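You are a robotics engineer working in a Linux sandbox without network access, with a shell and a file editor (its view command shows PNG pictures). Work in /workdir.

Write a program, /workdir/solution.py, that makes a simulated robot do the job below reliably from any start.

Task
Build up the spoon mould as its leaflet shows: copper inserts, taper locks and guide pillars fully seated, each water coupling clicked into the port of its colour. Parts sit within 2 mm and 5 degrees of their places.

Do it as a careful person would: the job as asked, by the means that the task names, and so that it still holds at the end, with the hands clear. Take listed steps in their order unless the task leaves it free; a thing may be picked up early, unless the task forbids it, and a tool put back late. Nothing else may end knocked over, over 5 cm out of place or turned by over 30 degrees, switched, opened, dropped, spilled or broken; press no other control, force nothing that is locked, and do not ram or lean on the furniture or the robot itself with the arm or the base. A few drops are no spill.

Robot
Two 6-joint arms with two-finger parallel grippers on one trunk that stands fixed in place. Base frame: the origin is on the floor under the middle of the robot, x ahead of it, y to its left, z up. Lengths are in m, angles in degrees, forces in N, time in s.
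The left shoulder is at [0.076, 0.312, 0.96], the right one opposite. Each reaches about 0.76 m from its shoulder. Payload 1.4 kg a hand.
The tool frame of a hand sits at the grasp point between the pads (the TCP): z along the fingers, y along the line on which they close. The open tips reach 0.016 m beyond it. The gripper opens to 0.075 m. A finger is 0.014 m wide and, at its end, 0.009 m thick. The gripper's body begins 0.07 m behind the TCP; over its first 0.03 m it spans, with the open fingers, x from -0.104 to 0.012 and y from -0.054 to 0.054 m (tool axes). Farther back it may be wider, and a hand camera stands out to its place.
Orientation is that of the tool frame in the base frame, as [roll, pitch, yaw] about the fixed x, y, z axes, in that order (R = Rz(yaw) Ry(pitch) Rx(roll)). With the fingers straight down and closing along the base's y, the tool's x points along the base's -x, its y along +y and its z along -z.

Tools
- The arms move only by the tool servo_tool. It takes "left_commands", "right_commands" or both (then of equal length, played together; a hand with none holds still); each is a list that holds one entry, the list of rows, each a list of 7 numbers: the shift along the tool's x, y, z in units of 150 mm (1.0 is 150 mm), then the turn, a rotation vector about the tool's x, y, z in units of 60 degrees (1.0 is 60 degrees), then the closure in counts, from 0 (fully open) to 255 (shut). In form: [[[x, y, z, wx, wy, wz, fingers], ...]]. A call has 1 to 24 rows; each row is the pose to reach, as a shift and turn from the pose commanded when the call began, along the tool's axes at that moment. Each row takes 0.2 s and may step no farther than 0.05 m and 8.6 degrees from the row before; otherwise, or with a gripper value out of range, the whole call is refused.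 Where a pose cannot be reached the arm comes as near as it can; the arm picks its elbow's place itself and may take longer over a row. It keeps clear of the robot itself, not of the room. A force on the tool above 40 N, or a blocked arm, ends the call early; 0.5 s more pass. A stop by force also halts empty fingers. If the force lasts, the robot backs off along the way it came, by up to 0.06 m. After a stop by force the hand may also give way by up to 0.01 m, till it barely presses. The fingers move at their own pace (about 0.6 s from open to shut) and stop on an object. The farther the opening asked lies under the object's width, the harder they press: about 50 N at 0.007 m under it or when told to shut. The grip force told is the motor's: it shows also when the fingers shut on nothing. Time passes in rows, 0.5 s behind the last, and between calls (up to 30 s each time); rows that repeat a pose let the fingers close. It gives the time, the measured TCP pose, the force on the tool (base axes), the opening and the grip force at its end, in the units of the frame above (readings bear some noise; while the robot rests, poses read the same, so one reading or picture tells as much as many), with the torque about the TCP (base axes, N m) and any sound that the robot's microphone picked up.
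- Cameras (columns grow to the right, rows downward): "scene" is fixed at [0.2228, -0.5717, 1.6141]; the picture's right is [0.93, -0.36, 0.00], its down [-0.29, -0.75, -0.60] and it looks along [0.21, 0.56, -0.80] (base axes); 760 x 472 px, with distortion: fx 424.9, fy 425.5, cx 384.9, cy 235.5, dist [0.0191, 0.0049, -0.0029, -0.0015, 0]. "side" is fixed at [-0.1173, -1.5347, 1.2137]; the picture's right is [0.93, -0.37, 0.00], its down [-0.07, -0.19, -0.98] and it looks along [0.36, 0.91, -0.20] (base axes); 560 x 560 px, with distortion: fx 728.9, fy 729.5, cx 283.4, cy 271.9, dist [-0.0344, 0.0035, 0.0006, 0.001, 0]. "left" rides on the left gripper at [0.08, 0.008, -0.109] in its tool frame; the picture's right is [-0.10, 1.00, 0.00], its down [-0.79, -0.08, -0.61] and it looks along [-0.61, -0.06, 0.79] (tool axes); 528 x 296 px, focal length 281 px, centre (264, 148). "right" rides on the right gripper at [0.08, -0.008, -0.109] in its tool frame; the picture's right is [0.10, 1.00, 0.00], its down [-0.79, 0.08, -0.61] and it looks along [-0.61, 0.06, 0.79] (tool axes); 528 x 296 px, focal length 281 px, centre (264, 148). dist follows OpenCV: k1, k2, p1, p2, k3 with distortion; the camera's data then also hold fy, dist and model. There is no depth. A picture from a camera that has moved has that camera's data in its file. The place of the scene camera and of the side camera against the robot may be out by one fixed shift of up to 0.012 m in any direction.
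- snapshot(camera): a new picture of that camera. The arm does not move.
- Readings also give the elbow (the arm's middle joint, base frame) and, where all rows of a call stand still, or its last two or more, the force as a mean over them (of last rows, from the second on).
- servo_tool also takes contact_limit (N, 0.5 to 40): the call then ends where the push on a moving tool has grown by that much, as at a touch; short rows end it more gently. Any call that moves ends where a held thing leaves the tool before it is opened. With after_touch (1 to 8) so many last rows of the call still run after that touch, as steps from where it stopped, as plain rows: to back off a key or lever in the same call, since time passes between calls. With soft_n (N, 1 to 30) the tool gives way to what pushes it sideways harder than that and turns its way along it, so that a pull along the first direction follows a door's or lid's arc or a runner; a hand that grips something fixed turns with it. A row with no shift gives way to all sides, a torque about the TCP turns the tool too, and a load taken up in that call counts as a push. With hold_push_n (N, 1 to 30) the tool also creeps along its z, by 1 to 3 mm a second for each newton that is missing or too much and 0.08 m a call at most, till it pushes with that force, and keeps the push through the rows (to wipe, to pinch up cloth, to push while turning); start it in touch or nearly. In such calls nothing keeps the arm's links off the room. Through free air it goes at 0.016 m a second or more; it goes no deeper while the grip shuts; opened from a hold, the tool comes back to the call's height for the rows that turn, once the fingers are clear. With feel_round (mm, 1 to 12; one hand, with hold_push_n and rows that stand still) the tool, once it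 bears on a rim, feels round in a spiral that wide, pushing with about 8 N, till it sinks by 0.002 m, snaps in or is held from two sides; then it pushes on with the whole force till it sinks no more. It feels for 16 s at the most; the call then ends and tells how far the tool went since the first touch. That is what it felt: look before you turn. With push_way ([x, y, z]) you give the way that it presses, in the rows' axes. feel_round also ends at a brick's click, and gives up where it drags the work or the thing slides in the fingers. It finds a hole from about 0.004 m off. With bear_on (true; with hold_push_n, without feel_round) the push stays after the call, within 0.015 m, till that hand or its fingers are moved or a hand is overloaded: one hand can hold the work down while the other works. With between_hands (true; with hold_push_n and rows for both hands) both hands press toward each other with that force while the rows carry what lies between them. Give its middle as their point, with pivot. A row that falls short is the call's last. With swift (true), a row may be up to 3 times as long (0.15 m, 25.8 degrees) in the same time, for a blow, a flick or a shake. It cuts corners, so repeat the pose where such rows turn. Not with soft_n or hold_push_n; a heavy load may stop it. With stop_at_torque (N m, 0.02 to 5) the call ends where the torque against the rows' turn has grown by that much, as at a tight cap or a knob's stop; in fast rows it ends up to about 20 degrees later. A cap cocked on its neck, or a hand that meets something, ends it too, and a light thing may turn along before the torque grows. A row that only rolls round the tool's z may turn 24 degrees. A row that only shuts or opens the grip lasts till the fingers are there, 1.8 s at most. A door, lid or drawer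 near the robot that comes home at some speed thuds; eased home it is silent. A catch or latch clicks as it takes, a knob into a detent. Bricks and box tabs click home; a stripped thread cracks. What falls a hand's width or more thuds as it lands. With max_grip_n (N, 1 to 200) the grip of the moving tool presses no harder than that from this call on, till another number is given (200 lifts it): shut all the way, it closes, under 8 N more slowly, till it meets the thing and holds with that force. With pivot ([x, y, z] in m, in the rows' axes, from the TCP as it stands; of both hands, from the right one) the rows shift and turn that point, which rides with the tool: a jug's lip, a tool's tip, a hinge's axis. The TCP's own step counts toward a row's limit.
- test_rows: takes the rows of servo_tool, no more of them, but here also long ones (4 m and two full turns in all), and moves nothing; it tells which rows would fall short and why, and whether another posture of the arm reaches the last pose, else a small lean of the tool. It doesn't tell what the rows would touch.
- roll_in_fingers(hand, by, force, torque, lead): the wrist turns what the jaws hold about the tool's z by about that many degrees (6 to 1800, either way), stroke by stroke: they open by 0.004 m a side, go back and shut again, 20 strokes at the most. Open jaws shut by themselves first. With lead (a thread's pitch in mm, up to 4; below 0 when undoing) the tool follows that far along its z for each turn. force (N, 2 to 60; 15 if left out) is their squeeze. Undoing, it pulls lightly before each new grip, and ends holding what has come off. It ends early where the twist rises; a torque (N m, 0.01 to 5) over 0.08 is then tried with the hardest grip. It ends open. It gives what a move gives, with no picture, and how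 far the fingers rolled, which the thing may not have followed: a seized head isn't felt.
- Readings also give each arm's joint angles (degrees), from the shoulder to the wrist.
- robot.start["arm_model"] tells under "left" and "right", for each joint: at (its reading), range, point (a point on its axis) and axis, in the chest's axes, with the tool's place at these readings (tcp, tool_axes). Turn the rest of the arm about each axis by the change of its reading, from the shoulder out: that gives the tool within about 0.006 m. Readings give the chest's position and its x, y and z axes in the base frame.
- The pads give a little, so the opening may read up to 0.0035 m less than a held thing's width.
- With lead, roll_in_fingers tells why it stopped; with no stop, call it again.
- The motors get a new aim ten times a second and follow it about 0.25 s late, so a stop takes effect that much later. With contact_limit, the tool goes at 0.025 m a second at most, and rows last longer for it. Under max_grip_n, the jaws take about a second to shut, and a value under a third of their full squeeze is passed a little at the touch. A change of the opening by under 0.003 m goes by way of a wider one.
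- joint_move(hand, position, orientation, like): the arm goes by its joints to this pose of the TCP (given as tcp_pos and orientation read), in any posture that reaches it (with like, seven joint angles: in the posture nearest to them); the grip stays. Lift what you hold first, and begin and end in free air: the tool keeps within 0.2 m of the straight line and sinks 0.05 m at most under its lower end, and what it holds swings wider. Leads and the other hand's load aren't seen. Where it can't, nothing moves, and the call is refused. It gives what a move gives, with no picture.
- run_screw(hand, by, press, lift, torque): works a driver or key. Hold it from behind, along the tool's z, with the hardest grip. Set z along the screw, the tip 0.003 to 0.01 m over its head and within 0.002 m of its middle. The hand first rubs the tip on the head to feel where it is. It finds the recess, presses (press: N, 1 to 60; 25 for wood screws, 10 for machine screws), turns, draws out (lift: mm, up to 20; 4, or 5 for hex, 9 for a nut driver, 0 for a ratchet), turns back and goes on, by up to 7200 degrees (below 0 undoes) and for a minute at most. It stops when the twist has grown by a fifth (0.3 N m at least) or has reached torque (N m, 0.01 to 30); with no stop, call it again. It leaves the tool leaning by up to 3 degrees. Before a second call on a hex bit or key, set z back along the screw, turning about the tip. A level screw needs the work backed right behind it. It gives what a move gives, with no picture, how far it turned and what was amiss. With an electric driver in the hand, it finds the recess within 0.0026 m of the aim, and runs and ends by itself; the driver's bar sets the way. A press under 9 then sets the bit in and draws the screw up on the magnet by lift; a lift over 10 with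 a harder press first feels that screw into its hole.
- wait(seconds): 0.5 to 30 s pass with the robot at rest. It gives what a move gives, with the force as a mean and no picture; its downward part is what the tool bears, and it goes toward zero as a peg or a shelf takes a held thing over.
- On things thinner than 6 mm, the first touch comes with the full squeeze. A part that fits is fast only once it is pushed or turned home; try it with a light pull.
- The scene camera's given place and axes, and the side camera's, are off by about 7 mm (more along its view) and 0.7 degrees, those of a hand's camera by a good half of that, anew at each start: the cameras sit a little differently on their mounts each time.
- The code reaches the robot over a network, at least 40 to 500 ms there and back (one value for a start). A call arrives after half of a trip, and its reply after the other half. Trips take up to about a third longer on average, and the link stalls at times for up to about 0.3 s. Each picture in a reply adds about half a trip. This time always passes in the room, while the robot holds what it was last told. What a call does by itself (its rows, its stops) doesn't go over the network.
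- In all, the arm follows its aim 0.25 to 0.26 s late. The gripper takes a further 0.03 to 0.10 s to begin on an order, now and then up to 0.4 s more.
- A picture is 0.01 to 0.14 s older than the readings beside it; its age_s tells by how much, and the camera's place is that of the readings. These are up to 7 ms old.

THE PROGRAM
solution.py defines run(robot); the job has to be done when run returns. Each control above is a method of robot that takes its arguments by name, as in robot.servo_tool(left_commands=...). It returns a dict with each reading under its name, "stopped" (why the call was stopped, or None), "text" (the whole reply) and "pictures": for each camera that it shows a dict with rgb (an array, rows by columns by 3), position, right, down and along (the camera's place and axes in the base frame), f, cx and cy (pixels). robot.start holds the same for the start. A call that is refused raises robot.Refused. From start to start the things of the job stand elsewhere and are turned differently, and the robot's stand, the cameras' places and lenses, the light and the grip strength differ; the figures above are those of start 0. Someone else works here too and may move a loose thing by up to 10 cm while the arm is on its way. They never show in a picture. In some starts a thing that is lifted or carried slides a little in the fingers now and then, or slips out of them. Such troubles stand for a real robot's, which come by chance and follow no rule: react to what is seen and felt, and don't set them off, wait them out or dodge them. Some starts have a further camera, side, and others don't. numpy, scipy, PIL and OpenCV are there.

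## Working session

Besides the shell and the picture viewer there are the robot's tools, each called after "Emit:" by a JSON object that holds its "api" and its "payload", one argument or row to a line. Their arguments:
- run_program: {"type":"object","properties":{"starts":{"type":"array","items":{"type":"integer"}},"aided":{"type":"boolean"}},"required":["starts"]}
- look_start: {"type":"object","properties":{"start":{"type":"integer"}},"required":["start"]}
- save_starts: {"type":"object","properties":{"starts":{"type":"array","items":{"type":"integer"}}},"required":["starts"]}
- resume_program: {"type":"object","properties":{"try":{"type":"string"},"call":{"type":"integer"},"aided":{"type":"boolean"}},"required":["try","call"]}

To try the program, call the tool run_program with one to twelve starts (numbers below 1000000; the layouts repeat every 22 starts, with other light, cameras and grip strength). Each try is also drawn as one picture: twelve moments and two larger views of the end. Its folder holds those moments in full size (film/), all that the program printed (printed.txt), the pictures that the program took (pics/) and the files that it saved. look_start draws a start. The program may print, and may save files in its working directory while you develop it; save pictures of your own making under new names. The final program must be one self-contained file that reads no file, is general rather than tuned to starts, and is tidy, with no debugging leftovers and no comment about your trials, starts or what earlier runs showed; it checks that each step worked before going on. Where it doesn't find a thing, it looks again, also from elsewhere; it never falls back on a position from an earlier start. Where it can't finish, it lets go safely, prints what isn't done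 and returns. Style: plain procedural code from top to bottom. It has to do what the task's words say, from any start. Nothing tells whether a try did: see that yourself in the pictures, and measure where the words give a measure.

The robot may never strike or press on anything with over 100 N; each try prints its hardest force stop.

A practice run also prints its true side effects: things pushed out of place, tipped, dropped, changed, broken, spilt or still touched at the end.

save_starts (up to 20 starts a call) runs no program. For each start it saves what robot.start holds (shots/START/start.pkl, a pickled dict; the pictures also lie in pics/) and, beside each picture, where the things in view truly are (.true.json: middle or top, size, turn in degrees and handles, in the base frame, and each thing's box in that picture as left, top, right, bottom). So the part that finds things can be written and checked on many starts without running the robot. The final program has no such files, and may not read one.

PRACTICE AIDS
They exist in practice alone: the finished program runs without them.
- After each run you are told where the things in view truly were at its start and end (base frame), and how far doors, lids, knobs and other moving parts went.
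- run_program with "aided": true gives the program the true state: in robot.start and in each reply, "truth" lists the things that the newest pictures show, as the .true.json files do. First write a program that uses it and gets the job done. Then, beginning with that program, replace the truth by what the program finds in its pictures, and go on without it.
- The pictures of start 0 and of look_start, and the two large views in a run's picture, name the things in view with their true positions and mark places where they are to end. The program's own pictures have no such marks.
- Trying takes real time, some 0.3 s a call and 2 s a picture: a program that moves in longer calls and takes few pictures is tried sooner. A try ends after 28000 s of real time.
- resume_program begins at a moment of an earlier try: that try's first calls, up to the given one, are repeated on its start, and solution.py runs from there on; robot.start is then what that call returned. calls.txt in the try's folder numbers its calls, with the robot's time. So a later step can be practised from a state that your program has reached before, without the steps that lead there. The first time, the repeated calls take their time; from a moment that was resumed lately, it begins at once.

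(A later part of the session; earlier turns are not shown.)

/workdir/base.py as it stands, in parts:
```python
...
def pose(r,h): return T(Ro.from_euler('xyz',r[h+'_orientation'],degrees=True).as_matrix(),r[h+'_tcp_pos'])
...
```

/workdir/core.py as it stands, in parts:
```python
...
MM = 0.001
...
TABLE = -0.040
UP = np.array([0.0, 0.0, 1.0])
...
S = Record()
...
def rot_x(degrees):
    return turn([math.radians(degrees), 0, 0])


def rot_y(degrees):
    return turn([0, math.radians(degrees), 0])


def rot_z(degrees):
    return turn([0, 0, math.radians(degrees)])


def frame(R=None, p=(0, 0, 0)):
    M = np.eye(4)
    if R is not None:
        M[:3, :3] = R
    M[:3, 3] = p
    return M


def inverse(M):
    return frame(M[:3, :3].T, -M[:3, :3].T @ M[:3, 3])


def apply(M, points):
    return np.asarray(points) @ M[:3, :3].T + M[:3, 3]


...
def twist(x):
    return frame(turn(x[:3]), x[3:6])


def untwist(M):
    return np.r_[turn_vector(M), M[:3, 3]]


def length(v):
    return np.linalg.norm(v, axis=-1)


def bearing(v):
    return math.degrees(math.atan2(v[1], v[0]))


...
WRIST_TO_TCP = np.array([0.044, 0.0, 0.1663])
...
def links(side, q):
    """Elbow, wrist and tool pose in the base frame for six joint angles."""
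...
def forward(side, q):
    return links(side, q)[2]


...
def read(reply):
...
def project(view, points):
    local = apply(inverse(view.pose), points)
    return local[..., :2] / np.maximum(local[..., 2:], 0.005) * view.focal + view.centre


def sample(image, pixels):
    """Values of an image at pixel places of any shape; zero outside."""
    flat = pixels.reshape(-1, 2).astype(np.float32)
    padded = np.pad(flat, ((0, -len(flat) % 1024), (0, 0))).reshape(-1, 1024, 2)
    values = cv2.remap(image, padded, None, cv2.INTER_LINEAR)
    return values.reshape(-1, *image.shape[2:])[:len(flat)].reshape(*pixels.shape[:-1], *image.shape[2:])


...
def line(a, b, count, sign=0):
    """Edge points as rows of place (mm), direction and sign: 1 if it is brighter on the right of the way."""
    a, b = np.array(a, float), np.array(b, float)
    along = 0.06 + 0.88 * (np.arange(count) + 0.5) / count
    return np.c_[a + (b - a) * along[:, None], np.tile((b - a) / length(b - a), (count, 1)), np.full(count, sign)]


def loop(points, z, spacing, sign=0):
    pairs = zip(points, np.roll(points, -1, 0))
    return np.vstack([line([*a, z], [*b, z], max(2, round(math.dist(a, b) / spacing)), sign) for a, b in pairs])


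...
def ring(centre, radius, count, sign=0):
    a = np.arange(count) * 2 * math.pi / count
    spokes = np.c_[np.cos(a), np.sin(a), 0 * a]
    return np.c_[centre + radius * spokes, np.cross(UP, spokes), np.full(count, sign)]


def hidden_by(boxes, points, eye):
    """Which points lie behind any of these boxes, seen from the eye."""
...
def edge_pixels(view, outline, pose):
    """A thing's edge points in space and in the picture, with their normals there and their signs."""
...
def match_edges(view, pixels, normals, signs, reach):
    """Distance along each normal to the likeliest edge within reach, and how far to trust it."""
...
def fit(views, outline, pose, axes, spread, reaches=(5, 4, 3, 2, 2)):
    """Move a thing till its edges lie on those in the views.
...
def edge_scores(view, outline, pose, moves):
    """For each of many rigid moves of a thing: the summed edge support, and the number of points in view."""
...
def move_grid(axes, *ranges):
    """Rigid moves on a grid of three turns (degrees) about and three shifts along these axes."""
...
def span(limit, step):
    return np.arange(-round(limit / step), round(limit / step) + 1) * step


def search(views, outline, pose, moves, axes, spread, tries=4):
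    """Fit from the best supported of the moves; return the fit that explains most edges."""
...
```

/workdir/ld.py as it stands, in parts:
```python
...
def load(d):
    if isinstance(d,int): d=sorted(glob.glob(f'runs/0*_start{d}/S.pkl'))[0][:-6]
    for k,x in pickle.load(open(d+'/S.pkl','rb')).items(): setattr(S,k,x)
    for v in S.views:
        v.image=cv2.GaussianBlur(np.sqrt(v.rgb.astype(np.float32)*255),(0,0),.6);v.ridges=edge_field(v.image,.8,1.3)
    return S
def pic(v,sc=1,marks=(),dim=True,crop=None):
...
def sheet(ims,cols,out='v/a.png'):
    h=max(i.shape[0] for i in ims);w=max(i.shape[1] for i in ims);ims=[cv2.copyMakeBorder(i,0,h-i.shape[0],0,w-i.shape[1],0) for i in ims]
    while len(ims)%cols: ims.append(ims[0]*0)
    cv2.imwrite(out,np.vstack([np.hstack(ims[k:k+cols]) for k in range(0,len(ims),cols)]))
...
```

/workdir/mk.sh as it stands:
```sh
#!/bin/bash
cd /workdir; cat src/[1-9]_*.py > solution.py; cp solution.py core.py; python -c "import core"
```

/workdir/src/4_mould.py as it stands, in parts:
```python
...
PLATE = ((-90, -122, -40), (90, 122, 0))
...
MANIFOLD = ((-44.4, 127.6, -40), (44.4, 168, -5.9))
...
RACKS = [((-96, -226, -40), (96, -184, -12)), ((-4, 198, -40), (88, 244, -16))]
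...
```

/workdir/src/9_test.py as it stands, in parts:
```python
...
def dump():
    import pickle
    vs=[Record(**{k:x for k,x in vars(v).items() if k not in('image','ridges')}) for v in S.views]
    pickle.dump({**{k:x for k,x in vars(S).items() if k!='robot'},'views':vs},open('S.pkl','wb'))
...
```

View /workdir/v/a.png

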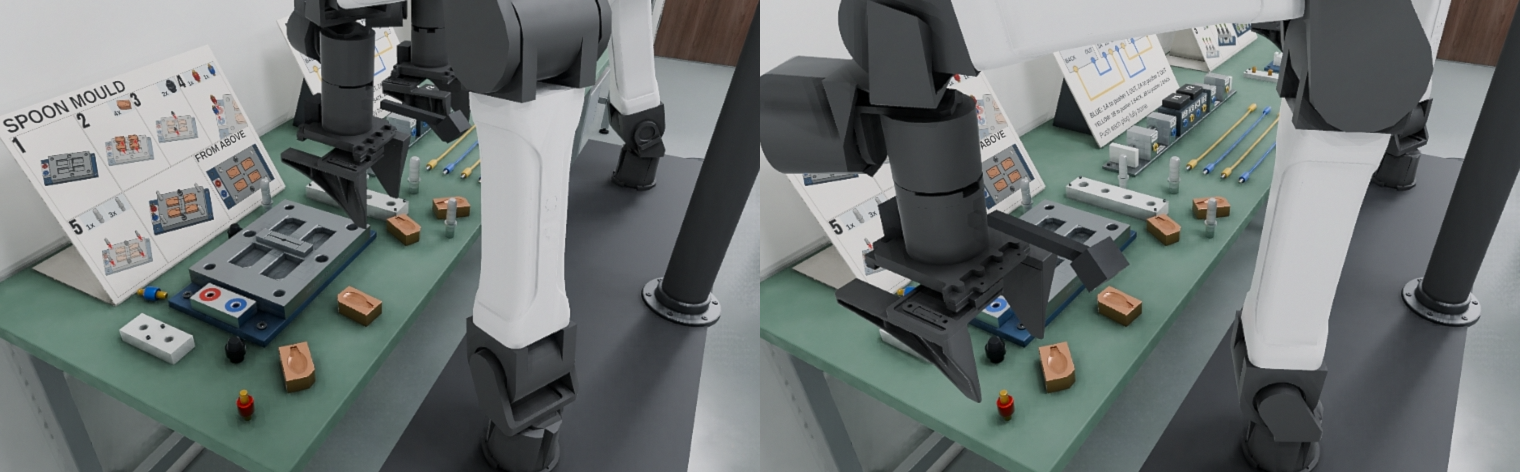

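```bash
cd /workdir/src && cat > 5_parts.py <<'E'
# ---------------------------------------------------------------- the parts

def turned_outline(profile, sign):
    """Outline of a turned part with this profile of (height, radius), mm. The outside is to the right of the way."""
    heights, radii = np.array(profile, float).T
    slopes = np.arctan2(np.diff(radii), np.diff(heights) + 1e-9)
    bulges = np.diff(np.r_[math.pi / 2, slopes, -math.pi / 2]) < -0.3
    rims = np.vstack([ring((0, 0, z), r, max(14, round(3 * r))) for z, r in zip(heights[bulges], radii[bulges])])
    depths = np.linspace(-1, 1, 49)[:, None] ** 3 * 40 + np.linspace(-1, 1, 49)[:, None] * 20

    def outline(eye):
        edges, out = [rims], [rims[:, :3] * [1, 1, 0]]
        for (z0, r0), (z1, r1) in zip(profile, profile[1:]):
            cosine = (r0 + (r1 - r0) / max(z1 - z0, 1e-6) * (eye[2] - z0)) / max(length(eye[:2]), 1e-6)
            if z1 - z0 > 3.5 and abs(cosine) < 1:
                for way in (1, -1):
                    spoke = rot_z(bearing(eye) + way * math.degrees(math.acos(cosine)))[:, 0]
                    edges.append(line(spoke * r0 + UP * z0, spoke * r1 + UP * z1, round((z1 - z0) / 2.5), 0))
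                    out.append(np.tile(spoke, (len(edges[-1]), 1)))
        edges, out = np.vstack(edges), np.vstack(out)
        sight = (edges[:, :3] - eye) / length(edges[:, :3] - eye)[:, None]
        rays = edges[:, None, :3] + sight[:, None] * depths
        inside = length(rays[..., :2]) < np.interp(rays[..., 2], heights + 1e-6 * np.arange(len(heights)), radii, 0, 0) - 0.3
        edges[:, 3:6] *= np.sign((np.cross(sight, edges[:, 3:6]) * out).sum(1) + 1e-9)[:, None]
        edges[:, 6] = sign
        return edges[~inside.any(1)]

    return outline


def turned_shape(profile, bodies, weight, sign=0):
    """bodies are the plain cylinders that stand for it when keeping clear: bottom, top and radius."""
    points = np.vstack([ring((0, 0, z), r, 10)[:, :3] for a, b, r in bodies for z in np.linspace(a, b, 2 + int(b - a) // 10)])
    return Record(outline=turned_outline(profile, sign), points=points * MM, weight=weight, height=profile[-1][0] * MM,
                  bodies=bodies, boxes=[((-r, -r, a), (r, r, b)) for a, b, r in bodies])


def pillar_shape(r, weight):
    profile = [(0, r - 1), (1, r), (24, r), (24, r + 3), (28, r + 3), (28, r), (68, r), (73, r - 1), (76, r - 3)]
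    return turned_shape(profile, [(0, 24, r), (24, 28, r + 3), (28, 76, r)], weight)


def coupling_shape():
    profile = [(0, 4), (0.7, 4.5), (14, 4.5), (14, 9.3), (15, 10), (31, 10), (32, 9.3), (32, 4.8), (45, 4.8), (46, 4)]
    return turned_shape(profile, [(0, 14, 4.5), (14, 32, 10), (32, 46, 5)], 0.4)


# An insert seen from above, with its bowl towards +x (mm).
INSERT = np.array([(-31, -19), (31, -19), (31, 8), (20, 19), (-31, 19)], float)
INSERT_HEIGHT = 24


def insert_outline(eye):
    ways = np.roll(INSERT, -1, 0) - INSERT
    facing = ((eye[:2] - INSERT) * ways[:, ::-1] * [1, -1]).sum(1) > 0
    edges = []
    for i, (a, b) in enumerate(zip(INSERT, np.roll(INSERT, -1, 0))):
        for z, seen in ((INSERT_HEIGHT, eye[2] > INSERT_HEIGHT), (0, eye[2] < 0)):
            if seen or facing[i]:
                edges.append(line([*a, z], [*b, z], round(math.dist(a, b) / 3.5)))
        if facing[i] != facing[i - 1]:
            edges.append(line([*a, 0], [*a, INSERT_HEIGHT], 8))
    return np.vstack(edges)


def insert_shape():
    box = ((-31, -19, 0), (31, 19, INSERT_HEIGHT))
    points = np.vstack([loop(INSERT, z, 9)[:, :3] for z in (0, 12, 24)] + [np.c_[INSERT, np.full(5, z)] for z in (0, 24)])
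    return Record(outline=insert_outline, points=points * MM, weight=4.0, height=INSERT_HEIGHT * MM, boxes=[box])


SHAPES = {'insert': insert_shape(), 'red': coupling_shape(), 'blue': coupling_shape(),
          'lock': turned_shape([(0, 9), (1, 10), (12, 10), (12, 13.5), (22, 13.5), (22, 10.5), (35, 7.5)],
                               [(0, 12, 10), (12, 22, 13.5), (22, 35, 10.5)], 1.0, 1),
          'pillar': pillar_shape(8, 1.2), 'thick': pillar_shape(10, 1.8)}


E
cd .. && ./mk.sh && cat >> ld.py <<'E'
KIND={'cavity insert':'insert','guide pillar':'pillar','thick guide pillar':'thick','taper lock':'lock','blue water coupling':'blue','red water coupling':'red'}
def truth(n):
    th={}
    for f in glob.glob(f'shots/{n}/pics/*.true.json'):
        for t in json.load(open(f))['things']:
            if t['name'] in KIND: th[tuple(t['centre'])]=t
    out=[]
    for t in th.values():
        k=KIND[t['name']];R=rot_z(t['yaw']);M=S.base@frame(R,np.array(t['centre'])-[0,0,t['size'][2]/2])
        out.append(Record(kind=k,pose=M,tilt=t['tilt'],centre=apply(S.base,t['centre']),shape=SHAPES[k],t=t))
    return out
HAVE=[0,1,2,3,5,7,10,11,14,15,18]
E
cat > t2.py <<'E'
from ld import *
out=[];ims=[]
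for n in HAVE:
    load(n);vs=S.views[1:];A=[];B=[];dz=[]
    for p in truth(n):
        if p.tilt: continue
        M=p.pose.copy();M[2,3]=TABLE
        use=[v for v in vs if (sample(v.free,edge_pixels(v,p.shape.outline,M)[1])>0).mean()>.85 and not hidden_by([PLATE,MANIFOLD]+RACKS,M[:3,3]*1000+[0,0,8],v.pose[:3,3]*1000)]
        if len(use)<2: continue
        f=search(use,p.shape.outline,M,move_grid(M,0,0,0,span(.008,.001),span(.008,.001),0),M,[.01,.01,2 if p.kind=='insert' else .01,.005,.005,.003],1)
        A.append(p.pose[:2,3]);B.append(f.pose[:2,3]);dz.append((p.kind[:2],len(use),round(float(f.share),2),round(f.pose[2,3]*1000+40,1)))
        out.append((n,p.kind,f.pose,[vs.index(v) if 0 else [id(u) for u in vs].index(id(v)) for v in use],f.share))
        v=min(use,key=lambda v:length(v.pose[:3,3]-M[:3,3]));U=edge_pixels(v,p.shape.outline,f.pose)[1]
        if n in(0,1,10): ims.append(pic(v,3,[(U,(255,0,0))],False,(U.mean(0),230,270)))
    A=np.array(A)@[1,1j];B=np.array(B)@[1,1j];x=np.linalg.lstsq(np.c_[A,A*0+1],B,rcond=None)[0]
    print(n,'scale',round(abs(x[0]),4),'rot',round(np.degrees(np.angle(x[0])),2),'shift',np.round(x[1]*1000,1),'res',np.abs(B-x[0]*A-x[1])*1000)
    if n<3: print(' '.join(f'{a}:{b},{c},{d}' for a,b,c,d in dz))
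pickle.dump(out,open('partfits.pkl','wb'));sheet(ims[:35],7)
E
python t2.py
```

```text
0 scale 0.9981 rot 0.38 shift (-14.3+0.6j) res [1.14 0.24 0.76 0.22 0.72 0.51 0.33 0.47 0.47 0.69 0.47 0.91]
in:5,0.81,-0.2 in:3,0.96,-0.3 in:5,0.84,-0.1 in:3,0.85,-0.1 pi:4,0.76,0.5 pi:2,0.71,1.1 pi:5,0.83,0.5 th:5,0.79,0.4 lo:3,0.79,0.4 lo:2,0.88,1.0 bl:3,0.83,0.7 re:5,0.64,0.3
1 scale 1.0035 rot 0.31 shift (-7.8-4.4j) res [ 0.74  3.12  6.46 10.6   2.96 19.17 10.74 14.82  8.99  5.43  4.85  2.88]
in:5,0.43,-0.2 in:3,0.48,-0.1 in:5,0.49,-0.2 in:2,0.71,-0.2 pi:6,0.42,-2.1 pi:5,0.42,1.3 pi:9,0.35,0.1 th:4,0.29,2.1 lo:5,0.67,-0.8 lo:2,0.72,2.1 bl:2,0.73,-1.0 re:2,0.61,-3.9
2 scale 0.9999 rot 0.37 shift (-6.4+3.4j) res [1.05 0.36 0.62 0.67 0.75 0.58 0.83 1.6  0.14 0.86]
in:6,0.72,-0.5 in:5,0.87,0.6 in:5,0.84,0.3 pi:2,0.75,0.3 pi:5,0.79,1.1 th:4,0.73,-0.2 lo:4,0.72,2.1 lo:4,0.6,1.8 bl:3,0.65,0.9 re:4,0.57,1.4
3 scale 1.0 rot -0.28 shift (1.6-1.2j) res [1.7  1.23 0.46 0.59 0.61 0.58 0.58 6.51 2.15 0.96 2.13]
5 scale 1.0102 rot 0.18 shift (-5.1-5.6j) res [ 5.7   3.14  7.56  5.7   9.94 10.09  6.05 10.61  4.14  1.27  1.2   2.11]
7 scale 1.0016 rot -1.22 shift (0.9-8.1j) res [1.59 0.76 0.9  0.79 0.8  0.72 6.27 1.52 1.81]
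10 scale 1.0034 rot -0.09 shift (-10-2.4j) res [ 1.1   3.94  1.57  3.05  3.89  2.85 21.58  1.61  1.05  4.1   1.42]
11 scale 1.0003 rot -1.35 shift (0.5-8.6j) res [0.82 0.49 0.55 0.31 0.36 0.3  0.27 0.62 0.25 0.17]
14 scale 0.9999 rot 1.0 shift (2.8+8.5j) res [2.04 0.99 0.79 0.27 0.4  0.54 0.91 0.19 0.23 1.89 5.36 1.11]
15 scale 0.9996 rot 0.2 shift (-4+7.6j) res [ 8.67 11.43  7.34  6.08  6.87  7.65  6.71  9.71  9.97  7.9   3.34  8.93]
18 scale 0.9869 rot 0.07 shift (-1+6.7j) res [ 9.18  3.96  6.5  11.76 11.7   5.81  5.93  8.79  1.53]
```

View /workdir/v/a.png

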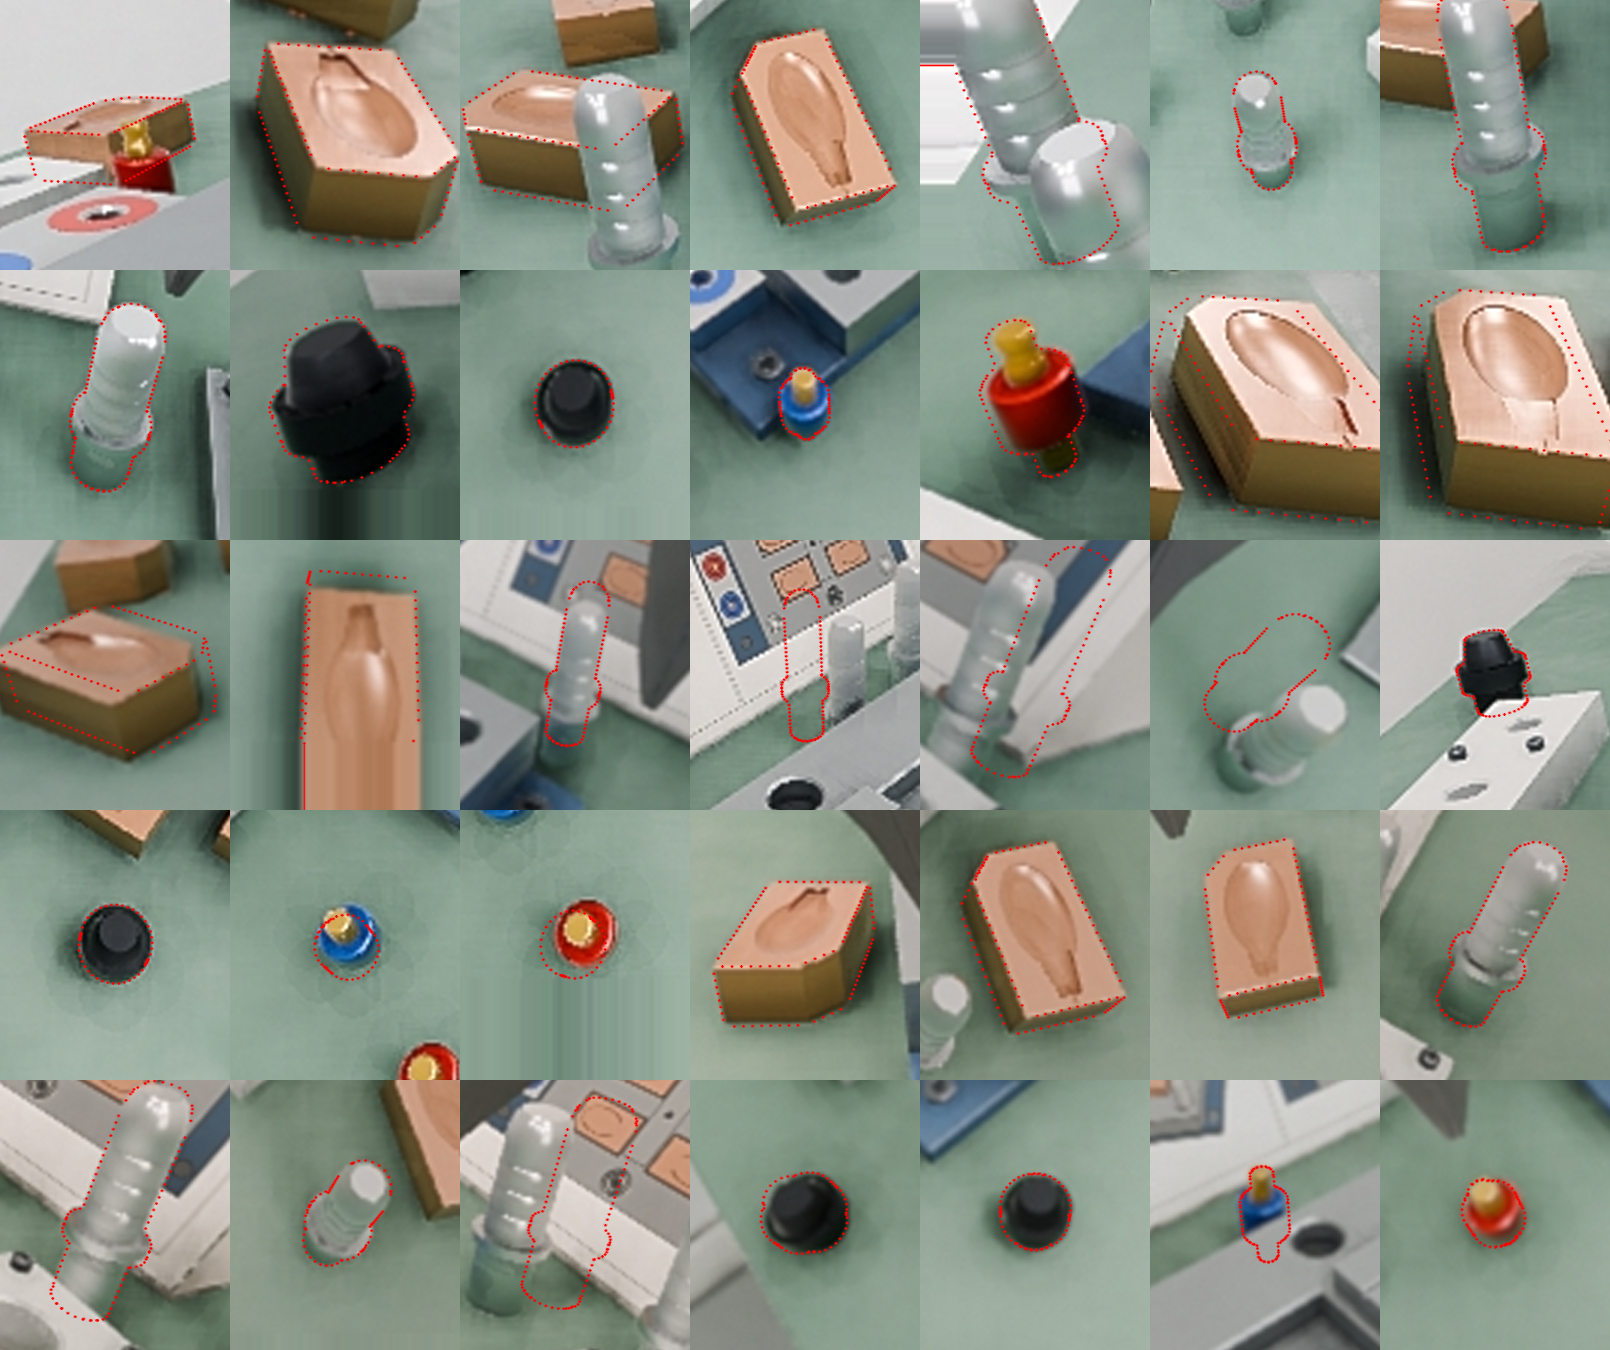

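```bash
cd /workdir && cat > t2.py <<'E'
from ld import *
out=[];bases={}
def usable(vs,p,M): return [i for i,v in enumerate(vs) if (sample(v.free,edge_pixels(v,p.shape.outline,M)[1])>0).mean()>.85 and not hidden_by([PLATE,MANIFOLD]+RACKS,M[:3,3]*1000+[0,0,8],v.pose[:3,3]*1000)]
for n in HAVE:
    load(n);vs=S.views[1:];b0=S.base
    ps=[p for p in truth(n) if not p.tilt];mv=move_grid(np.eye(4),0,0,span(2,.4),span(.024,.002),span(.024,.002),0);sc=0
    for p in ps:
        if p.kind in('insert','lock'):
            for i in usable(vs,p,p.pose): sc=sc+edge_scores(vs[i],p.shape.outline,p.pose,mv)[0]
    S.base=mv[sc.argmax()]@S.base;A=[];B=[];dz=[]
    for p in truth(n):
        if p.tilt: continue
        M=p.pose.copy();M[2,3]=TABLE;I=usable(vs,p,M);use=[vs[i] for i in I]
        if len(use)<2: continue
        f=fit(use,p.shape.outline,M,M,[.01,.01,2 if p.kind=='insert' else .01,.003,.003,.003],(4,3,2,2,2))
        A.append(p.pose[:2,3]);B.append(f.pose[:2,3]);dz.append((p.kind[:2],len(use),round(float(f.share),2),round(f.pose[2,3]*1000+40,1)))
        out.append((n,p.kind,f.pose,I,f.share))
    A=np.array(A)@[1,1j];B=np.array(B)@[1,1j];x=np.linalg.lstsq(np.c_[A,A*0+1],B,rcond=None)[0]
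    b=frame(rot_z(np.degrees(np.angle(x[0]))),[x[1].real,x[1].imag,0])@S.base;bases[n]=frame(rot_z(bearing(b[:3,0])),[*b[:2,3],-.78])
    print(n,'scale',round(abs(x[0]),4),'true',inverse(bases[n])[:2,3]*1000,round(bearing(bases[n][:3,0]),1),'cal',inverse(b0)[:3,3]*1000,round(bearing(b0[:3,0]),1),'res',np.abs(B-x[0]*A-x[1]).max().round(4),'dz',np.median([d[3] for d in dz if d[0]=='in']))
pickle.dump((out,bases),open('partfits.pkl','wb'))
E
python t2.py
```

```text
0 scale 0.9982 true [574.78  49.7 ] -0.0 cal [560.63  50.34 781.47] -0.4 res 0.0012 dz -0.25
1 scale 0.9982 true [524.33  -0.12] -0.1 cal [507.63  -8.83 779.94] 0.9 res 0.0011 dz -0.1
2 scale 0.9994 true [524.46  -0.2 ] 0.0 cal [518.07   3.03 778.43] -0.3 res 0.0018 dz 0.3
3 scale 0.9999 true [574.7   -0.53] -0.1 cal [576.43  -1.77 779.  ] 0.2 res 0.0062 dz 0.2
5 scale 1.0001 true [524.36  99.53] -0.1 cal [514.63  92.34 780.37] 0.9 res 0.0052 dz 0.1
7 scale 0.999 true [524.77  -0.05] -0.1 cal [525.65  -8.81 778.98] 1.1 res 0.0009 dz -0.2
10 scale 0.9988 true [574.58  49.58] -0.1 cal [562.78  47.03 780.88] 0.2 res 0.0012 dz 0.5
11 scale 0.9997 true [524.59   0.  ] 0.0 cal [525.06  -8.83 778.49] 1.3 res 0.0014 dz -0.2
14 scale 1.001 true [623.77  -0.36] -0.1 cal [627.07   8.06 779.69] -1.0 res 0.0046 dz 0.15000000000000002
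15 scale 1.0009 true [ 442.63 -158.77] 44.4 cal [ 452.64 -138.61  777.73] 41.8 res 0.0061 dz 0.7
18 scale 1.0007 true [573.66  50.25] -0.0 cal [565.24  68.47 780.36] -2.1 res 0.0036 dz -0.2
```

```bash
cd /workdir && cat > t3.py <<'E'
from ld import *
out,bases=pickle.load(open('partfits.pkl','rb'));G=[]
for n in HAVE:
    load(n);ways=[];w=None
    for l in S.log:
        if l[0]=='follow': w=l[5]
        if l[0]=='sight' and l[3]>.55 and l[4]>70: ways.append(w)
    for a in S.arms:
        ss=[(s,w) for s,w in zip(S.sights,ways) if s.arm.name==a.name];G.append((n,a,ss,bases[n]))
def grav(side,q):
    e,w,M=links(side,q);sh=np.array([.06,.3*side,.96]);r=lambda p:(p-sh)[:2]@rot_z(-side*q[0])[:2,0]-.02
    c=apply(M,[-.044,0,-.13]);mh=1.1
    t4=mh*(r(c)-r(w));t3=mh*(r(c)-r(e))+1.0*(r(w)-r(e))*.6;t2=mh*r(c)+1.0*(r(e)+.6*(r(w)-r(e)))+1.4*r(e)*.5
    return np.array([t2,t3,t4])*9.81
rows=[]
for n,a,ss,b in G:
    def cam(s,x,dq=0): return b@twist(x[12:18])@forward(a.side,s.q+x[:6]+dq)@twist(x[6:12])@a.seen_mount
    def r(x): return np.concatenate([s.weight@untwist(inverse(s.pose)@cam(s,x)) for s,w in ss])
    x0=np.r_[a.offset,np.zeros(12)];sp=np.r_[[2.5]*6,np.radians([.3]*3),[.0004]*3,[1e-5]*6]
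    x=least_squares(lambda y:np.r_[r(y*sp),y],x0/sp).x*sp;r0=r(x)
    J=np.array([(r(x+np.eye(18)[j]*1e-5)-r0)/1e-5 for j in range(18)]).T
    Jq=J[:,:6].reshape(-1,6,6);q=np.array([s.q for s,w in ss]);w=np.array([w for s,w in ss]);g=np.array([grav(a.side,s.q) for s,w in ss])
    F=dict(back=(Jq*w[:,None]).reshape(-1,6),grav=(Jq[:,:,1:4]*g[:,None]).reshape(-1,3),lin=(Jq*np.radians(q-q.mean(0))[:,None]).reshape(-1,6))
    rows.append((r0-J@x,J,F,len(ss),n,a.name))
def solve(shared,own,bsd=(1e-5,1e-5),show=False):
    ns=sum(rows[0][2][k].shape[1] for k in shared);blocks=[]
    for r0,J,F,m,n,h in rows:
        sp=np.r_[[2.5]*6,np.radians([.3]*3),[.0004]*3,[bsd[0]]*3,[bsd[1]]*3];A=J*sp
        for k,sd in own.items(): A=np.c_[A,F[k]*sd]
        C=np.eye(len(r0))+A@A.T;L=np.linalg.cholesky(C);B=np.hstack([F[k] for k in shared]+[np.zeros((len(r0),0))])
        blocks.append((np.linalg.solve(L,r0),np.linalg.solve(L,B),np.log(np.diag(L)).sum(),A,C,r0,B,sp))
    y=np.concatenate([b[0] for b in blocks]);B=np.vstack([b[1] for b in blocks]);c=np.linalg.lstsq(B,-y,rcond=None)[0] if ns else np.zeros(0)
    e=y+B@c;print(shared,own,bsd,'nll',round(.5*e@e+sum(b[2] for b in blocks)),'rms',round(np.sqrt(np.mean(e**2)),2),c.round(3))
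    if show:
        X=np.array([-(b[3].T@np.linalg.solve(b[4],b[5]+b[6]@c))[:18]*b[7] for b in blocks]);X[:,[6,7,8,12,13,14]]*=57.3;X[:,[9,10,11,15,16,17]]*=1000;print(X.mean(0));print(X.std(0))
np.set_printoptions(precision=3)
solve([],{});solve(['back'],{});solve(['grav'],{});solve(['back','grav'],{},show=True);solve(['back','grav','lin'],{})
solve(['back','grav'],{},(1e-5,.002),True);solve(['back','grav'],{},(.005,.002),True);solve(['back','grav'],{'lin':.5});solve(['back','grav'],{'lin':1},show=True);solve(['back','grav'],{'grav':.05});solve(['back','grav'],{'back':.07})
E
python t3.py
```

```text
[] {} (1e-05, 1e-05) nll 2438 rms 2.03 []
['back'] {} (1e-05, 1e-05) nll 2082 rms 1.83 [-0.178 -0.131 -0.033 -0.096 -0.128 -0.013]
['grav'] {} (1e-05, 1e-05) nll 2328 rms 1.97 [-0.05  -0.046  0.954]
['back', 'grav'] {} (1e-05, 1e-05) nll 2013 rms 1.79 [-0.178 -0.125 -0.022 -0.007 -0.128  0.007  0.007 -0.033  0.919]
[ 0.043  0.408 -0.575  0.76   0.641  0.301  0.002 -0.107  0.004 -0.54  -0.019 -0.192  0.     0.    -0.     0.    -0.     0.   ]
[0.66  1.653 1.907 2.437 1.234 1.561 0.305 0.305 0.214 0.885 0.49  0.429 0.    0.    0.    0.001 0.    0.   ]
['back', 'grav', 'lin'] {} (1e-05, 1e-05) nll 1857 rms 1.69 [-0.057 -0.117 -0.011  0.034 -0.26   0.088  0.223 -0.251  2.329 -0.482 -1.11   0.276  0.86   1.397 -0.287]
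['back', 'grav'] {} (1e-05, 0.002) nll 1260 rms 1.22 [-0.142 -0.153 -0.062 -0.033 -0.136  0.019 -0.001  0.306  0.491]
[ 0.074  0.037 -1.003  0.383  0.601  0.353  0.004 -0.199  0.012 -0.287 -0.035 -0.016 -0.    -0.    -0.     2.443 -0.267  1.381]
[0.497 0.47  0.449 2.316 1.242 1.628 0.167 0.144 0.093 0.183 0.194 0.13  0.    0.    0.    7.403 1.637 1.047]
['back', 'grav'] {} (0.005, 0.002) nll 1124 rms 1.04 [-0.139 -0.139 -0.069 -0.03  -0.137  0.03   0.002  0.313  0.452]
[-0.254 -0.074 -0.873  0.342  0.48   0.285 -0.006 -0.214  0.013 -0.212 -0.038  0.004  0.003 -0.063 -0.009  2.442 -0.258  0.649]
[0.589 0.386 0.388 2.38  1.249 1.652 0.139 0.108 0.083 0.096 0.174 0.093 0.158 0.346 0.338 2.347 1.676 1.032]
['back', 'grav'] {'lin': 0.5} (1e-05, 1e-05) nll 1653 rms 1.47 [-0.099 -0.119 -0.005  0.018 -0.204  0.069  0.037 -0.102  1.65 ]
['back', 'grav'] {'lin': 1} (1e-05, 1e-05) nll 1632 rms 1.39 [-0.069 -0.117 -0.002  0.035 -0.25   0.082  0.071 -0.1    2.08 ]
[ 0.052 -0.253 -0.063  0.134  0.637  0.38   0.     0.128  0.017 -0.311 -0.049 -0.222  0.     0.    -0.     0.    -0.     0.   ]
[0.684 1.661 1.971 2.219 1.22  1.561 0.32  0.514 0.144 0.25  0.331 0.272 0.    0.    0.    0.    0.    0.   ]
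['back', 'grav'] {'grav': 0.05} (1e-05, 1e-05) nll 1976 rms 1.76 [-0.178 -0.12  -0.018 -0.005 -0.129  0.008  0.001  0.014  0.928]
['back', 'grav'] {'back': 0.07} (1e-05, 1e-05) nll 1885 rms 1.66 [-0.173 -0.116 -0.02   0.001 -0.132  0.006 -0.001  0.035  0.92 ]
```

```bash
cd /workdir && cat > t3b.py <<'E'
exec(open('t3.py').read().split("rows=[]")[0])
def chain(side,q,e):
    M=frame(None,[.06,.3*side,.96])@twist(e[0])@frame(rot_z(-side*q[0]))@frame(None,[.02,0,0])@twist(e[1])@frame(rot_y(q[1]))@frame(None,[0,0,.264])@twist(e[2])@frame(rot_y(q[2]-90))@frame(None,[.245,0,.06])@twist(e[3])@frame(rot_y(q[3]))@frame(None,[.074,0,0])@twist(e[4])
    return M@frame(rot_z(side*(q[4]-90)))@twist(e[5])@frame(rot_x(-side*q[5])@rot_y(90))@frame(None,WRIST_TO_TCP)
rows=[]
for n,a,ss,b in G:
    def r(x): return np.concatenate([s.weight@untwist(inverse(s.pose)@b@chain(a.side,s.q+x[:6],x[12:].reshape(6,6))@twist(x[6:12])@a.seen_mount) for s,w in ss])
    sp=np.r_[[2.5]*6,np.radians([.3]*3),[.0004]*3,[.005]*3,[.01]*3];f=lambda y:np.r_[y*sp,np.zeros(30)]
    x=f(least_squares(lambda y:np.r_[r(f(y)),y],np.zeros(18)).x);r0=r(x)
    J=np.array([(r(x+np.eye(48)[j]*1e-5)-r0)/1e-5 for j in range(48)]).T
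    Jq=J[:,:6].reshape(-1,6,6);q=np.array([s.q for s,w in ss]);w=np.array([w for s,w in ss]);g=np.array([grav(a.side,s.q) for s,w in ss])
    F=dict(back=(Jq*w[:,None]).reshape(-1,6),grav=(Jq[:,:,1:4]*g[:,None]).reshape(-1,3),lin=(Jq*np.radians(q-q.mean(0))[:,None]).reshape(-1,6),off=J[:,:6],mrot=J[:,6:9]/57.3,msh=J[:,9:12]/1000,
      brot=J[:,12:15]/57.3,bx=J[:,15:16]/1000,by=J[:,16:17]/1000,bz=J[:,17:18]/1000,lrot=J[:,18:].reshape(-1,5,6)[:,:,:3].reshape(-1,15)/57.3,lsh=J[:,18:].reshape(-1,5,6)[:,:,3:].reshape(-1,15)/1000)
    F['noise']=np.hstack([np.vstack([Jq[i]*(i==k) for i in range(len(ss))]) for k in range(len(ss))]);F['white']=np.eye(len(r0))
    rows.append((r0-J@x,F,n,a.name,ss,a))
def solve(shared,own,show=()):
    blocks=[]
    for r0,F,n,h,ss,a in rows:
        A=np.hstack([F[k]*sd for k,sd in own.items()]);C=A@A.T;L=np.linalg.cholesky(C);B=np.hstack([F[k] for k in shared]+[np.zeros((len(r0),0))])
        blocks.append((np.linalg.solve(L,r0),np.linalg.solve(L,B),np.log(np.diag(L)).sum(),C,r0,B))
    y=np.concatenate([b[0] for b in blocks]);B=np.vstack([b[1] for b in blocks]);c=np.linalg.lstsq(B,-y,rcond=None)[0] if shared else np.zeros(0);e=y+B@c
    if show:
        E=[]
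        for b,(r0,F,n,h,ss,a) in zip(blocks,rows):
            z=np.linalg.solve(b[3],b[4]+b[5]@c);Ci=np.linalg.inv(b[3])
            if n<4: print(n,h,[-(F[k]*own[k]**2).T@z for k in show])
            for i,s in enumerate(ss): k=slice(6*i,6*i+6);d=np.linalg.solve(s.weight,np.linalg.solve(Ci[k,k],z[k]));E.append(s.pose[:3,:3]@(d[3:]+np.cross(d[:3],[0,0,.14]))*1000)
        print('loo',np.sqrt(np.mean(np.square(E),0)),c)
    return .5*e@e+sum(b[2] for b in blocks)
np.set_printoptions(precision=2)
own=dict(off=1.5,mrot=.3,msh=.4,brot=.4,bx=5,by=2,bz=2,lrot=.1,lsh=.3,lin=.2,grav=.05,back=.05,noise=.05,white=.5);sh=['back','grav']
from scipy.optimize import minimize
ks=list(own);x=minimize(lambda x:solve(sh,dict(zip(ks,np.exp(x)))),np.log(list(own.values())),method='L-BFGS-B',options=dict(maxiter=25,eps=1e-4));own=dict(zip(ks,np.exp(x.x).round(3).tolist()));print(own,x.fun)
print(solve(sh,own,('off','brot','bx','by','bz')))
E
python t3b.py
```

```text
{'off': 1.375, 'mrot': 0.136, 'msh': 0.458, 'brot': 0.68, 'bx': 10.838, 'by': 1.841, 'bz': 1.292, 'lrot': 0.006, 'lsh': 0.76, 'lin': 0.138, 'grav': 0.003, 'back': 0.001, 'noise': 0.062, 'white': 0.571} 887.0053817306605
0 left [array([-0.63,  0.31,  0.34,  2.08, -2.46,  3.72]), array([ 0.1 , -1.02,  0.15]), array([15.49]), array([2.65]), array([-0.11])]Traceback (most recent call last):
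  File "/workdir/t3b.py", line 34, in <module>
    print(solve(sh,own,('off','brot','bx','by','bz')))
          ~~~~~^^^^^^^^^^^^^^^^^^^^^^^^^^^^^^^^^^^^^^
  File "/workdir/t3b.py", line 27, in solve
    for i,s in enumerate(ss): k=slice(6*i,6*i+6);d=np.linalg.solve(s.weight,np.linalg.solve(Ci[k,k],z[k]));E.append(s.pose[:3,:3]@(d[3:]+np.cross(d[:3],[0,0,.14]))*1000)
                                                                   ^^^^^^^^
AttributeError: 'tuple' object has no attribute 'weight'
```

```bash
cd /workdir && sed -i 's/for i,s in enumerate(ss): k=/for i,(s,w) in enumerate(ss): k=/; s/if n<4: print/if n<99: print/' t3b.py && python - <<'E'
s=open('t3b.py').read()
s=s[:s.index('from scipy.optimize import minimize')]+"""own={'off': 1.375, 'mrot': 0.136, 'msh': 0.458, 'brot': 0.68, 'bx': 10.838, 'by': 1.841, 'bz': 1.292,  'lsh': 0.76, 'lin': 0.138, 'noise': 0.062, 'white': 0.571}
print(solve(sh,own,('off','brot','bx','by','bz')))
for drop in(['lsh'],['lsh','lin']):
    o={k:v for k,v in own.items() if k not in drop};print(drop,solve(sh,o));
for extra in(['lsh'],['lrot'],['lin'],['mrot','msh'],['off'],['brot','bx','by','bz']): print(extra,solve(sh+extra,own))
"""
s=s.replace("print(n,h,[-(F[k]*own[k]**2).T@z for k in show])","print(n,h,np.concatenate([-(F[k]*own[k]**2).T@z for k in show]))")
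open('t3b.py','w').write(s)
E
python t3b.py
```

```text
0 left [-0.63  0.31  0.34  2.08 -2.46  3.72  0.1  -1.02  0.15 15.5   2.65 -0.11]
0 right [ 0.16  0.55 -0.23  1.41  0.52 -1.4  -0.01 -0.92  0.04 10.44  0.8   0.14]
1 left [-0.02  0.68 -0.4   2.25  0.52  1.73 -0.08 -1.07  0.   11.78  0.3  -0.32]
1 right [ 0.43  0.87  0.52  2.72  0.86 -1.89  0.11 -1.52  0.11 19.    0.44  0.34]
2 left [ 0.29  0.14 -0.17  1.05  0.78 -0.28  0.01 -0.59 -0.07  8.26 -0.6   0.41]
2 right [-0.31  0.11  0.36 -0.72 -1.61 -0.58 -0.1  -0.8  -0.08  1.6   0.44  1.46]
3 left [ 0.07  0.68 -0.81 -1.44  1.11  0.78 -0.14 -0.84 -0.02 -4.57 -2.47  0.91]
3 right [ 0.3   0.17  0.01 -1.67  0.97  1.37  0.1  -0.99  0.08 -2.49 -0.39  0.37]
5 left [-0.21  0.37  0.15 -0.28 -0.99 -1.67  0.02 -1.09  0.05  4.75 -0.61  0.55]
5 right [ 0.33  0.08  0.05  2.58  1.18  0.77  0.03 -0.63  0.08 17.01 -0.91 -0.45]
7 left [-0.16  0.35 -0.77 -2.13  0.1  -0.81  0.09 -0.68  0.04 -7.8  -1.19  0.62]
7 right [ 0.5   0.56  0.11 -0.77  1.76  0.36  0.08 -1.39  0.12  1.91  1.51  0.42]
10 left [ 0.29 -0.25  0.    0.8   1.74  4.4  -0.14 -0.49 -0.07  8.45  0.01  0.04]
10 right [ 0.4   0.37 -0.08  1.57  1.23  2.29  0.18 -0.88  0.1  12.57 -0.79  0.05]
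11 left [-0.58  0.73 -0.24 -2.89 -1.62 -2.52  0.04 -1.33  0.14 -8.62 -1.11  0.91]
11 right [-0.16  0.09  0.34 -0.14 -0.81  1.26 -0.15 -0.94 -0.04  5.34 -1.8   0.56]
14 left [-0.13  0.21 -0.54 -0.17 -0.46  0.35  0.36 -0.72  0.03  0.5  -1.01  0.25]
14 right [  0.71   1.31  -1.57  -1.9    3.32   0.22   0.09  -1.24   0.17 -10.15   3.31   0.47]
15 left [-0.65  1.65 -1.48  3.04 -1.02  0.03 -0.29 -0.99  0.16 10.02 -1.01  0.37]
15 right [  0.33  -0.34  -0.24  -5.34  -0.36  -0.41  -0.52  -0.63   0.08 -18.36  -3.17   1.5 ]
18 left [-0.22  0.75 -0.41  3.73  0.62  1.5   0.17 -0.58  0.05 17.91 -2.28 -0.07]
18 right [ 0.08  0.15 -0.46 -2.13  0.39  0.22  0.08 -0.7   0.02 -6.96  0.7   0.53]
loo [1.   1.08 0.8 ] [-0.12 -0.12 -0.09 -0.02 -0.12  0.02  0.01  0.24  0.56]
886.9694521836088
['lsh'] 899.323229461932
['lsh', 'lin'] 918.6887223709721
['lsh'] 841.21048041614
['lrot'] 880.113337011572
['lin'] 852.6345315802436
['mrot', 'msh'] 861.5622350590804
['off'] 882.5121425910959
['brot', 'bx', 'by', 'bz'] 858.3390533472163
```

```bash
cd /workdir && python - <<'E'
s=open('t3b.py').read()
s=s[:s.index('print(solve(sh,own,(')].replace('if n<99','if n<0')+"""
own={'off': 1.375, 'mrot': 0.136, 'msh': 0.458, 'brot': 0.5, 'bx': 10.838, 'by': 1.841, 'bz': 1.292, 'noise': 0.062, 'white': 0.571}
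for sh in(['back','brot'],['back','brot','grav'],['back','brot','mrot','msh','bz'],['back','brot','mrot','msh','bz','grav'],['back','brot','mrot','msh','bz','lin']): print(sh,solve(sh,own,('off',)))
"""
open('t3c.py','w').write(s)
E
python t3c.py
```

```text
loo [1.09 1.16 0.78] [-0.14 -0.11 -0.11 -0.1  -0.12  0.03  0.01 -1.    0.26]
['back', 'brot'] 925.0826862977924
loo [0.97 1.09 0.76] [-0.13 -0.12 -0.1  -0.04 -0.12  0.03  0.01 -1.02  0.27  0.01  0.25  0.44]
['back', 'brot', 'grav'] 884.8105527465509
loo [0.99 1.05 0.79] [-0.14 -0.09 -0.09 -0.09 -0.14  0.05  0.01 -0.9   0.26  0.01 -0.14 -0.23 -1.75 -0.4  -2.42 -2.63]
['back', 'brot', 'mrot', 'msh', 'bz'] 872.6299397713408
loo [0.96 1.03 0.75] [-0.13 -0.11 -0.08 -0.05 -0.13  0.04  0.01 -0.95  0.26  0.01 -0.1  -0.23 -1.6  -0.38 -2.33 -2.99  0.03  0.2   0.25]
['back', 'brot', 'mrot', 'msh', 'bz', 'grav'] 851.0283680111161
loo [1.02 0.96 0.81] [-0.06 -0.1  -0.08 -0.08 -0.14  0.04  0.01 -0.91  0.26  0.01 -0.16 -0.23 -2.13 -0.4  -2.78 -3.4  -0.38  0.16 -0.07 -0.02  0.02  0.06]
['back', 'brot', 'mrot', 'msh', 'bz', 'lin'] 848.3700969986182
```

```bash
cd /workdir && cat > t4.py <<'E'
from ld import *
out,bases=pickle.load(open('partfits.pkl','rb'));R={};cur=None
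for n,kind,M,I,share in out:
    if n!=cur: load(n);cur=n
    if share<.55: continue
    vs=[S.views[1:][i] for i in I];sh=SHAPES[kind];M=M.copy();M[2,3]=TABLE
    M=fit(vs,sh.outline,M,M,[.01,.01,2 if kind=='insert' else .01,.003,.003,.0001],(3,2,2)).pose
    for v in vs:
        P,U,N,sg=edge_pixels(v,sh.outline,M);g,w=match_edges(v,U,N,sg,2.5);d=length(P-v.pose[:3,3])
        if d.mean()>.3: continue
        e=sh.outline(apply(inverse(M),v.pose[:3,3])/MM);ray=(P-v.pose[:3,3])/d[:,None];t=e[:,3:6]@M[:3,:3].T;n3=np.cross(ray,t);n3/=length(n3)[:,None];n3=n3@M[:3,:3]
        mm=length(project(v,P+1e-4*n3@M[:3,:3].T)-U)*10
        for k in range(len(e)):
            if w[k]<.5: continue
            if kind=='insert':
                key=('v',round(e[k,0]),round(e[k,1])) if abs(e[k,5])>.5 else (round(e[k,2]),round(bearing(e[k,3:5])));a=np.r_[n3[k]@np.cross(e[k,3:6],UP) if abs(e[k,5])<.5 else n3[k][:2]@np.sign(e[k,:2]),n3[k][2]]
            else:
                r=length(e[k,:2]);key=('side',int(e[k,2]//5*5)) if abs(e[k,5])>.1 else ('rim',round(e[k,2]),round(r,1));a=np.r_[n3[k][:2]@e[k,:2]/r,n3[k][2]]
            R.setdefault(({'red':'blue'}.get(kind,kind),key),[]).append([*a,g[k]/mm[k]])
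for k in sorted(R,key=str):
    a=np.array(R[k])
    if len(a)<15: continue
    x=least_squares(lambda x:np.r_[a[:,:2]@x-a[:,2],x*.3],[0,0],loss='cauchy',f_scale=.4).x;print(k,len(a),x)
E
python t4.py
```

```text
('blue', ('rim', 0, np.float64(4.0))) 19 [0.55 1.31]
('blue', ('rim', 1, np.float64(4.5))) 22 [0.45 0.9 ]
('blue', ('rim', 14, np.float64(9.3))) 22 [0.28 0.89]
('blue', ('rim', 15, np.float64(10.0))) 26 [-0.37 -0.04]
('blue', ('rim', 31, np.float64(10.0))) 24 [-0.21 -0.45]
('blue', ('rim', 32, np.float64(9.3))) 22 [-0.11 -0.29]
('blue', ('rim', 46, np.float64(4.0))) 15 [ 0.77 -1.07]
('insert', ('v', -31, -19)) 72 [-0.18  0.  ]
('insert', ('v', 20, 19)) 61 [0.04 0.  ]
('insert', ('v', 31, 8)) 24 [-0.23  0.  ]
('insert', (0, -90)) 28 [-1.61 -0.49]
('insert', (0, 0)) 83 [-0.17  0.76]
('insert', (0, 135)) 20 [0.16 0.99]
('insert', (0, 180)) 60 [-0.37  0.79]
('insert', (0, 90)) 46 [-0.07  1.4 ]
('insert', (24, -90)) 121 [ 0.11 -0.12]
('insert', (24, 0)) 198 [ 0.06 -0.09]
('insert', (24, 135)) 44 [ 0.48 -0.06]
('insert', (24, 180)) 165 [-0.02 -0.23]
('insert', (24, 90)) 88 [-0.21 -0.08]
('lock', ('rim', 1, np.float64(10.0))) 24 [-0.45 -0.49]
('lock', ('rim', 12, np.float64(13.5))) 24 [-0.34 -0.22]
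('lock', ('rim', 22, np.float64(13.5))) 29 [-0.11  0.3 ]
('lock', ('rim', 35, np.float64(7.5))) 24 [-0.16 -1.01]
('pillar', ('rim', 0, np.float64(7.0))) 65 [0.13 0.28]
('pillar', ('rim', 1, np.float64(8.0))) 144 [-0.1   0.13]
('pillar', ('rim', 24, np.float64(11.0))) 124 [-0.49  1.42]
('pillar', ('rim', 28, np.float64(11.0))) 137 [-0.    1.64]
('pillar', ('rim', 73, np.float64(7.0))) 69 [-0.05  0.4 ]
('pillar', ('rim', 76, np.float64(5.0))) 79 [ 0.24 -0.32]
('pillar', ('side', 0)) 21 [-0.02  0.  ]
('pillar', ('side', 10)) 65 [-0.04  0.  ]
('pillar', ('side', 15)) 31 [-0.09  0.  ]
('pillar', ('side', 25)) 49 [-0.15  0.  ]
('pillar', ('side', 30)) 19 [-0.13  0.  ]
('pillar', ('side', 35)) 43 [-0.01  0.  ]
('pillar', ('side', 40)) 72 [0.09 0.  ]
('pillar', ('side', 45)) 50 [0.05 0.  ]
('pillar', ('side', 5)) 45 [-0.04  0.  ]
('pillar', ('side', 50)) 50 [0. 0.]
('pillar', ('side', 55)) 46 [0.01 0.  ]
('pillar', ('side', 60)) 71 [0.03 0.  ]
('pillar', ('side', 65)) 23 [-0.01 -0.  ]
('pillar', ('side', 70)) 19 [-0. -0.]
('thick', ('rim', 0, np.float64(9.0))) 21 [0.54 0.5 ]
('thick', ('rim', 1, np.float64(10.0))) 59 [-0.09 -0.05]
('thick', ('rim', 24, np.float64(13.0))) 46 [-0.33  1.64]
('thick', ('rim', 28, np.float64(13.0))) 48 [0.08 1.7 ]
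('thick', ('rim', 73, np.float64(9.0))) 30 [0.06 0.43]
('thick', ('rim', 76, np.float64(7.0))) 29 [ 0.43 -0.28]
('thick', ('side', 10)) 16 [-0.01  0.  ]
('thick', ('side', 25)) 16 [-0.1  0. ]
('thick', ('side', 40)) 24 [0.22 0.  ]
('thick', ('side', 45)) 16 [0.01 0.  ]
('thick', ('side', 5)) 15 [0.01 0.  ]
('thick', ('side', 50)) 15 [0.13 0.  ]
('thick', ('side', 55)) 16 [0.07 0.  ]
('thick', ('side', 60)) 22 [0.1 0. ]
```

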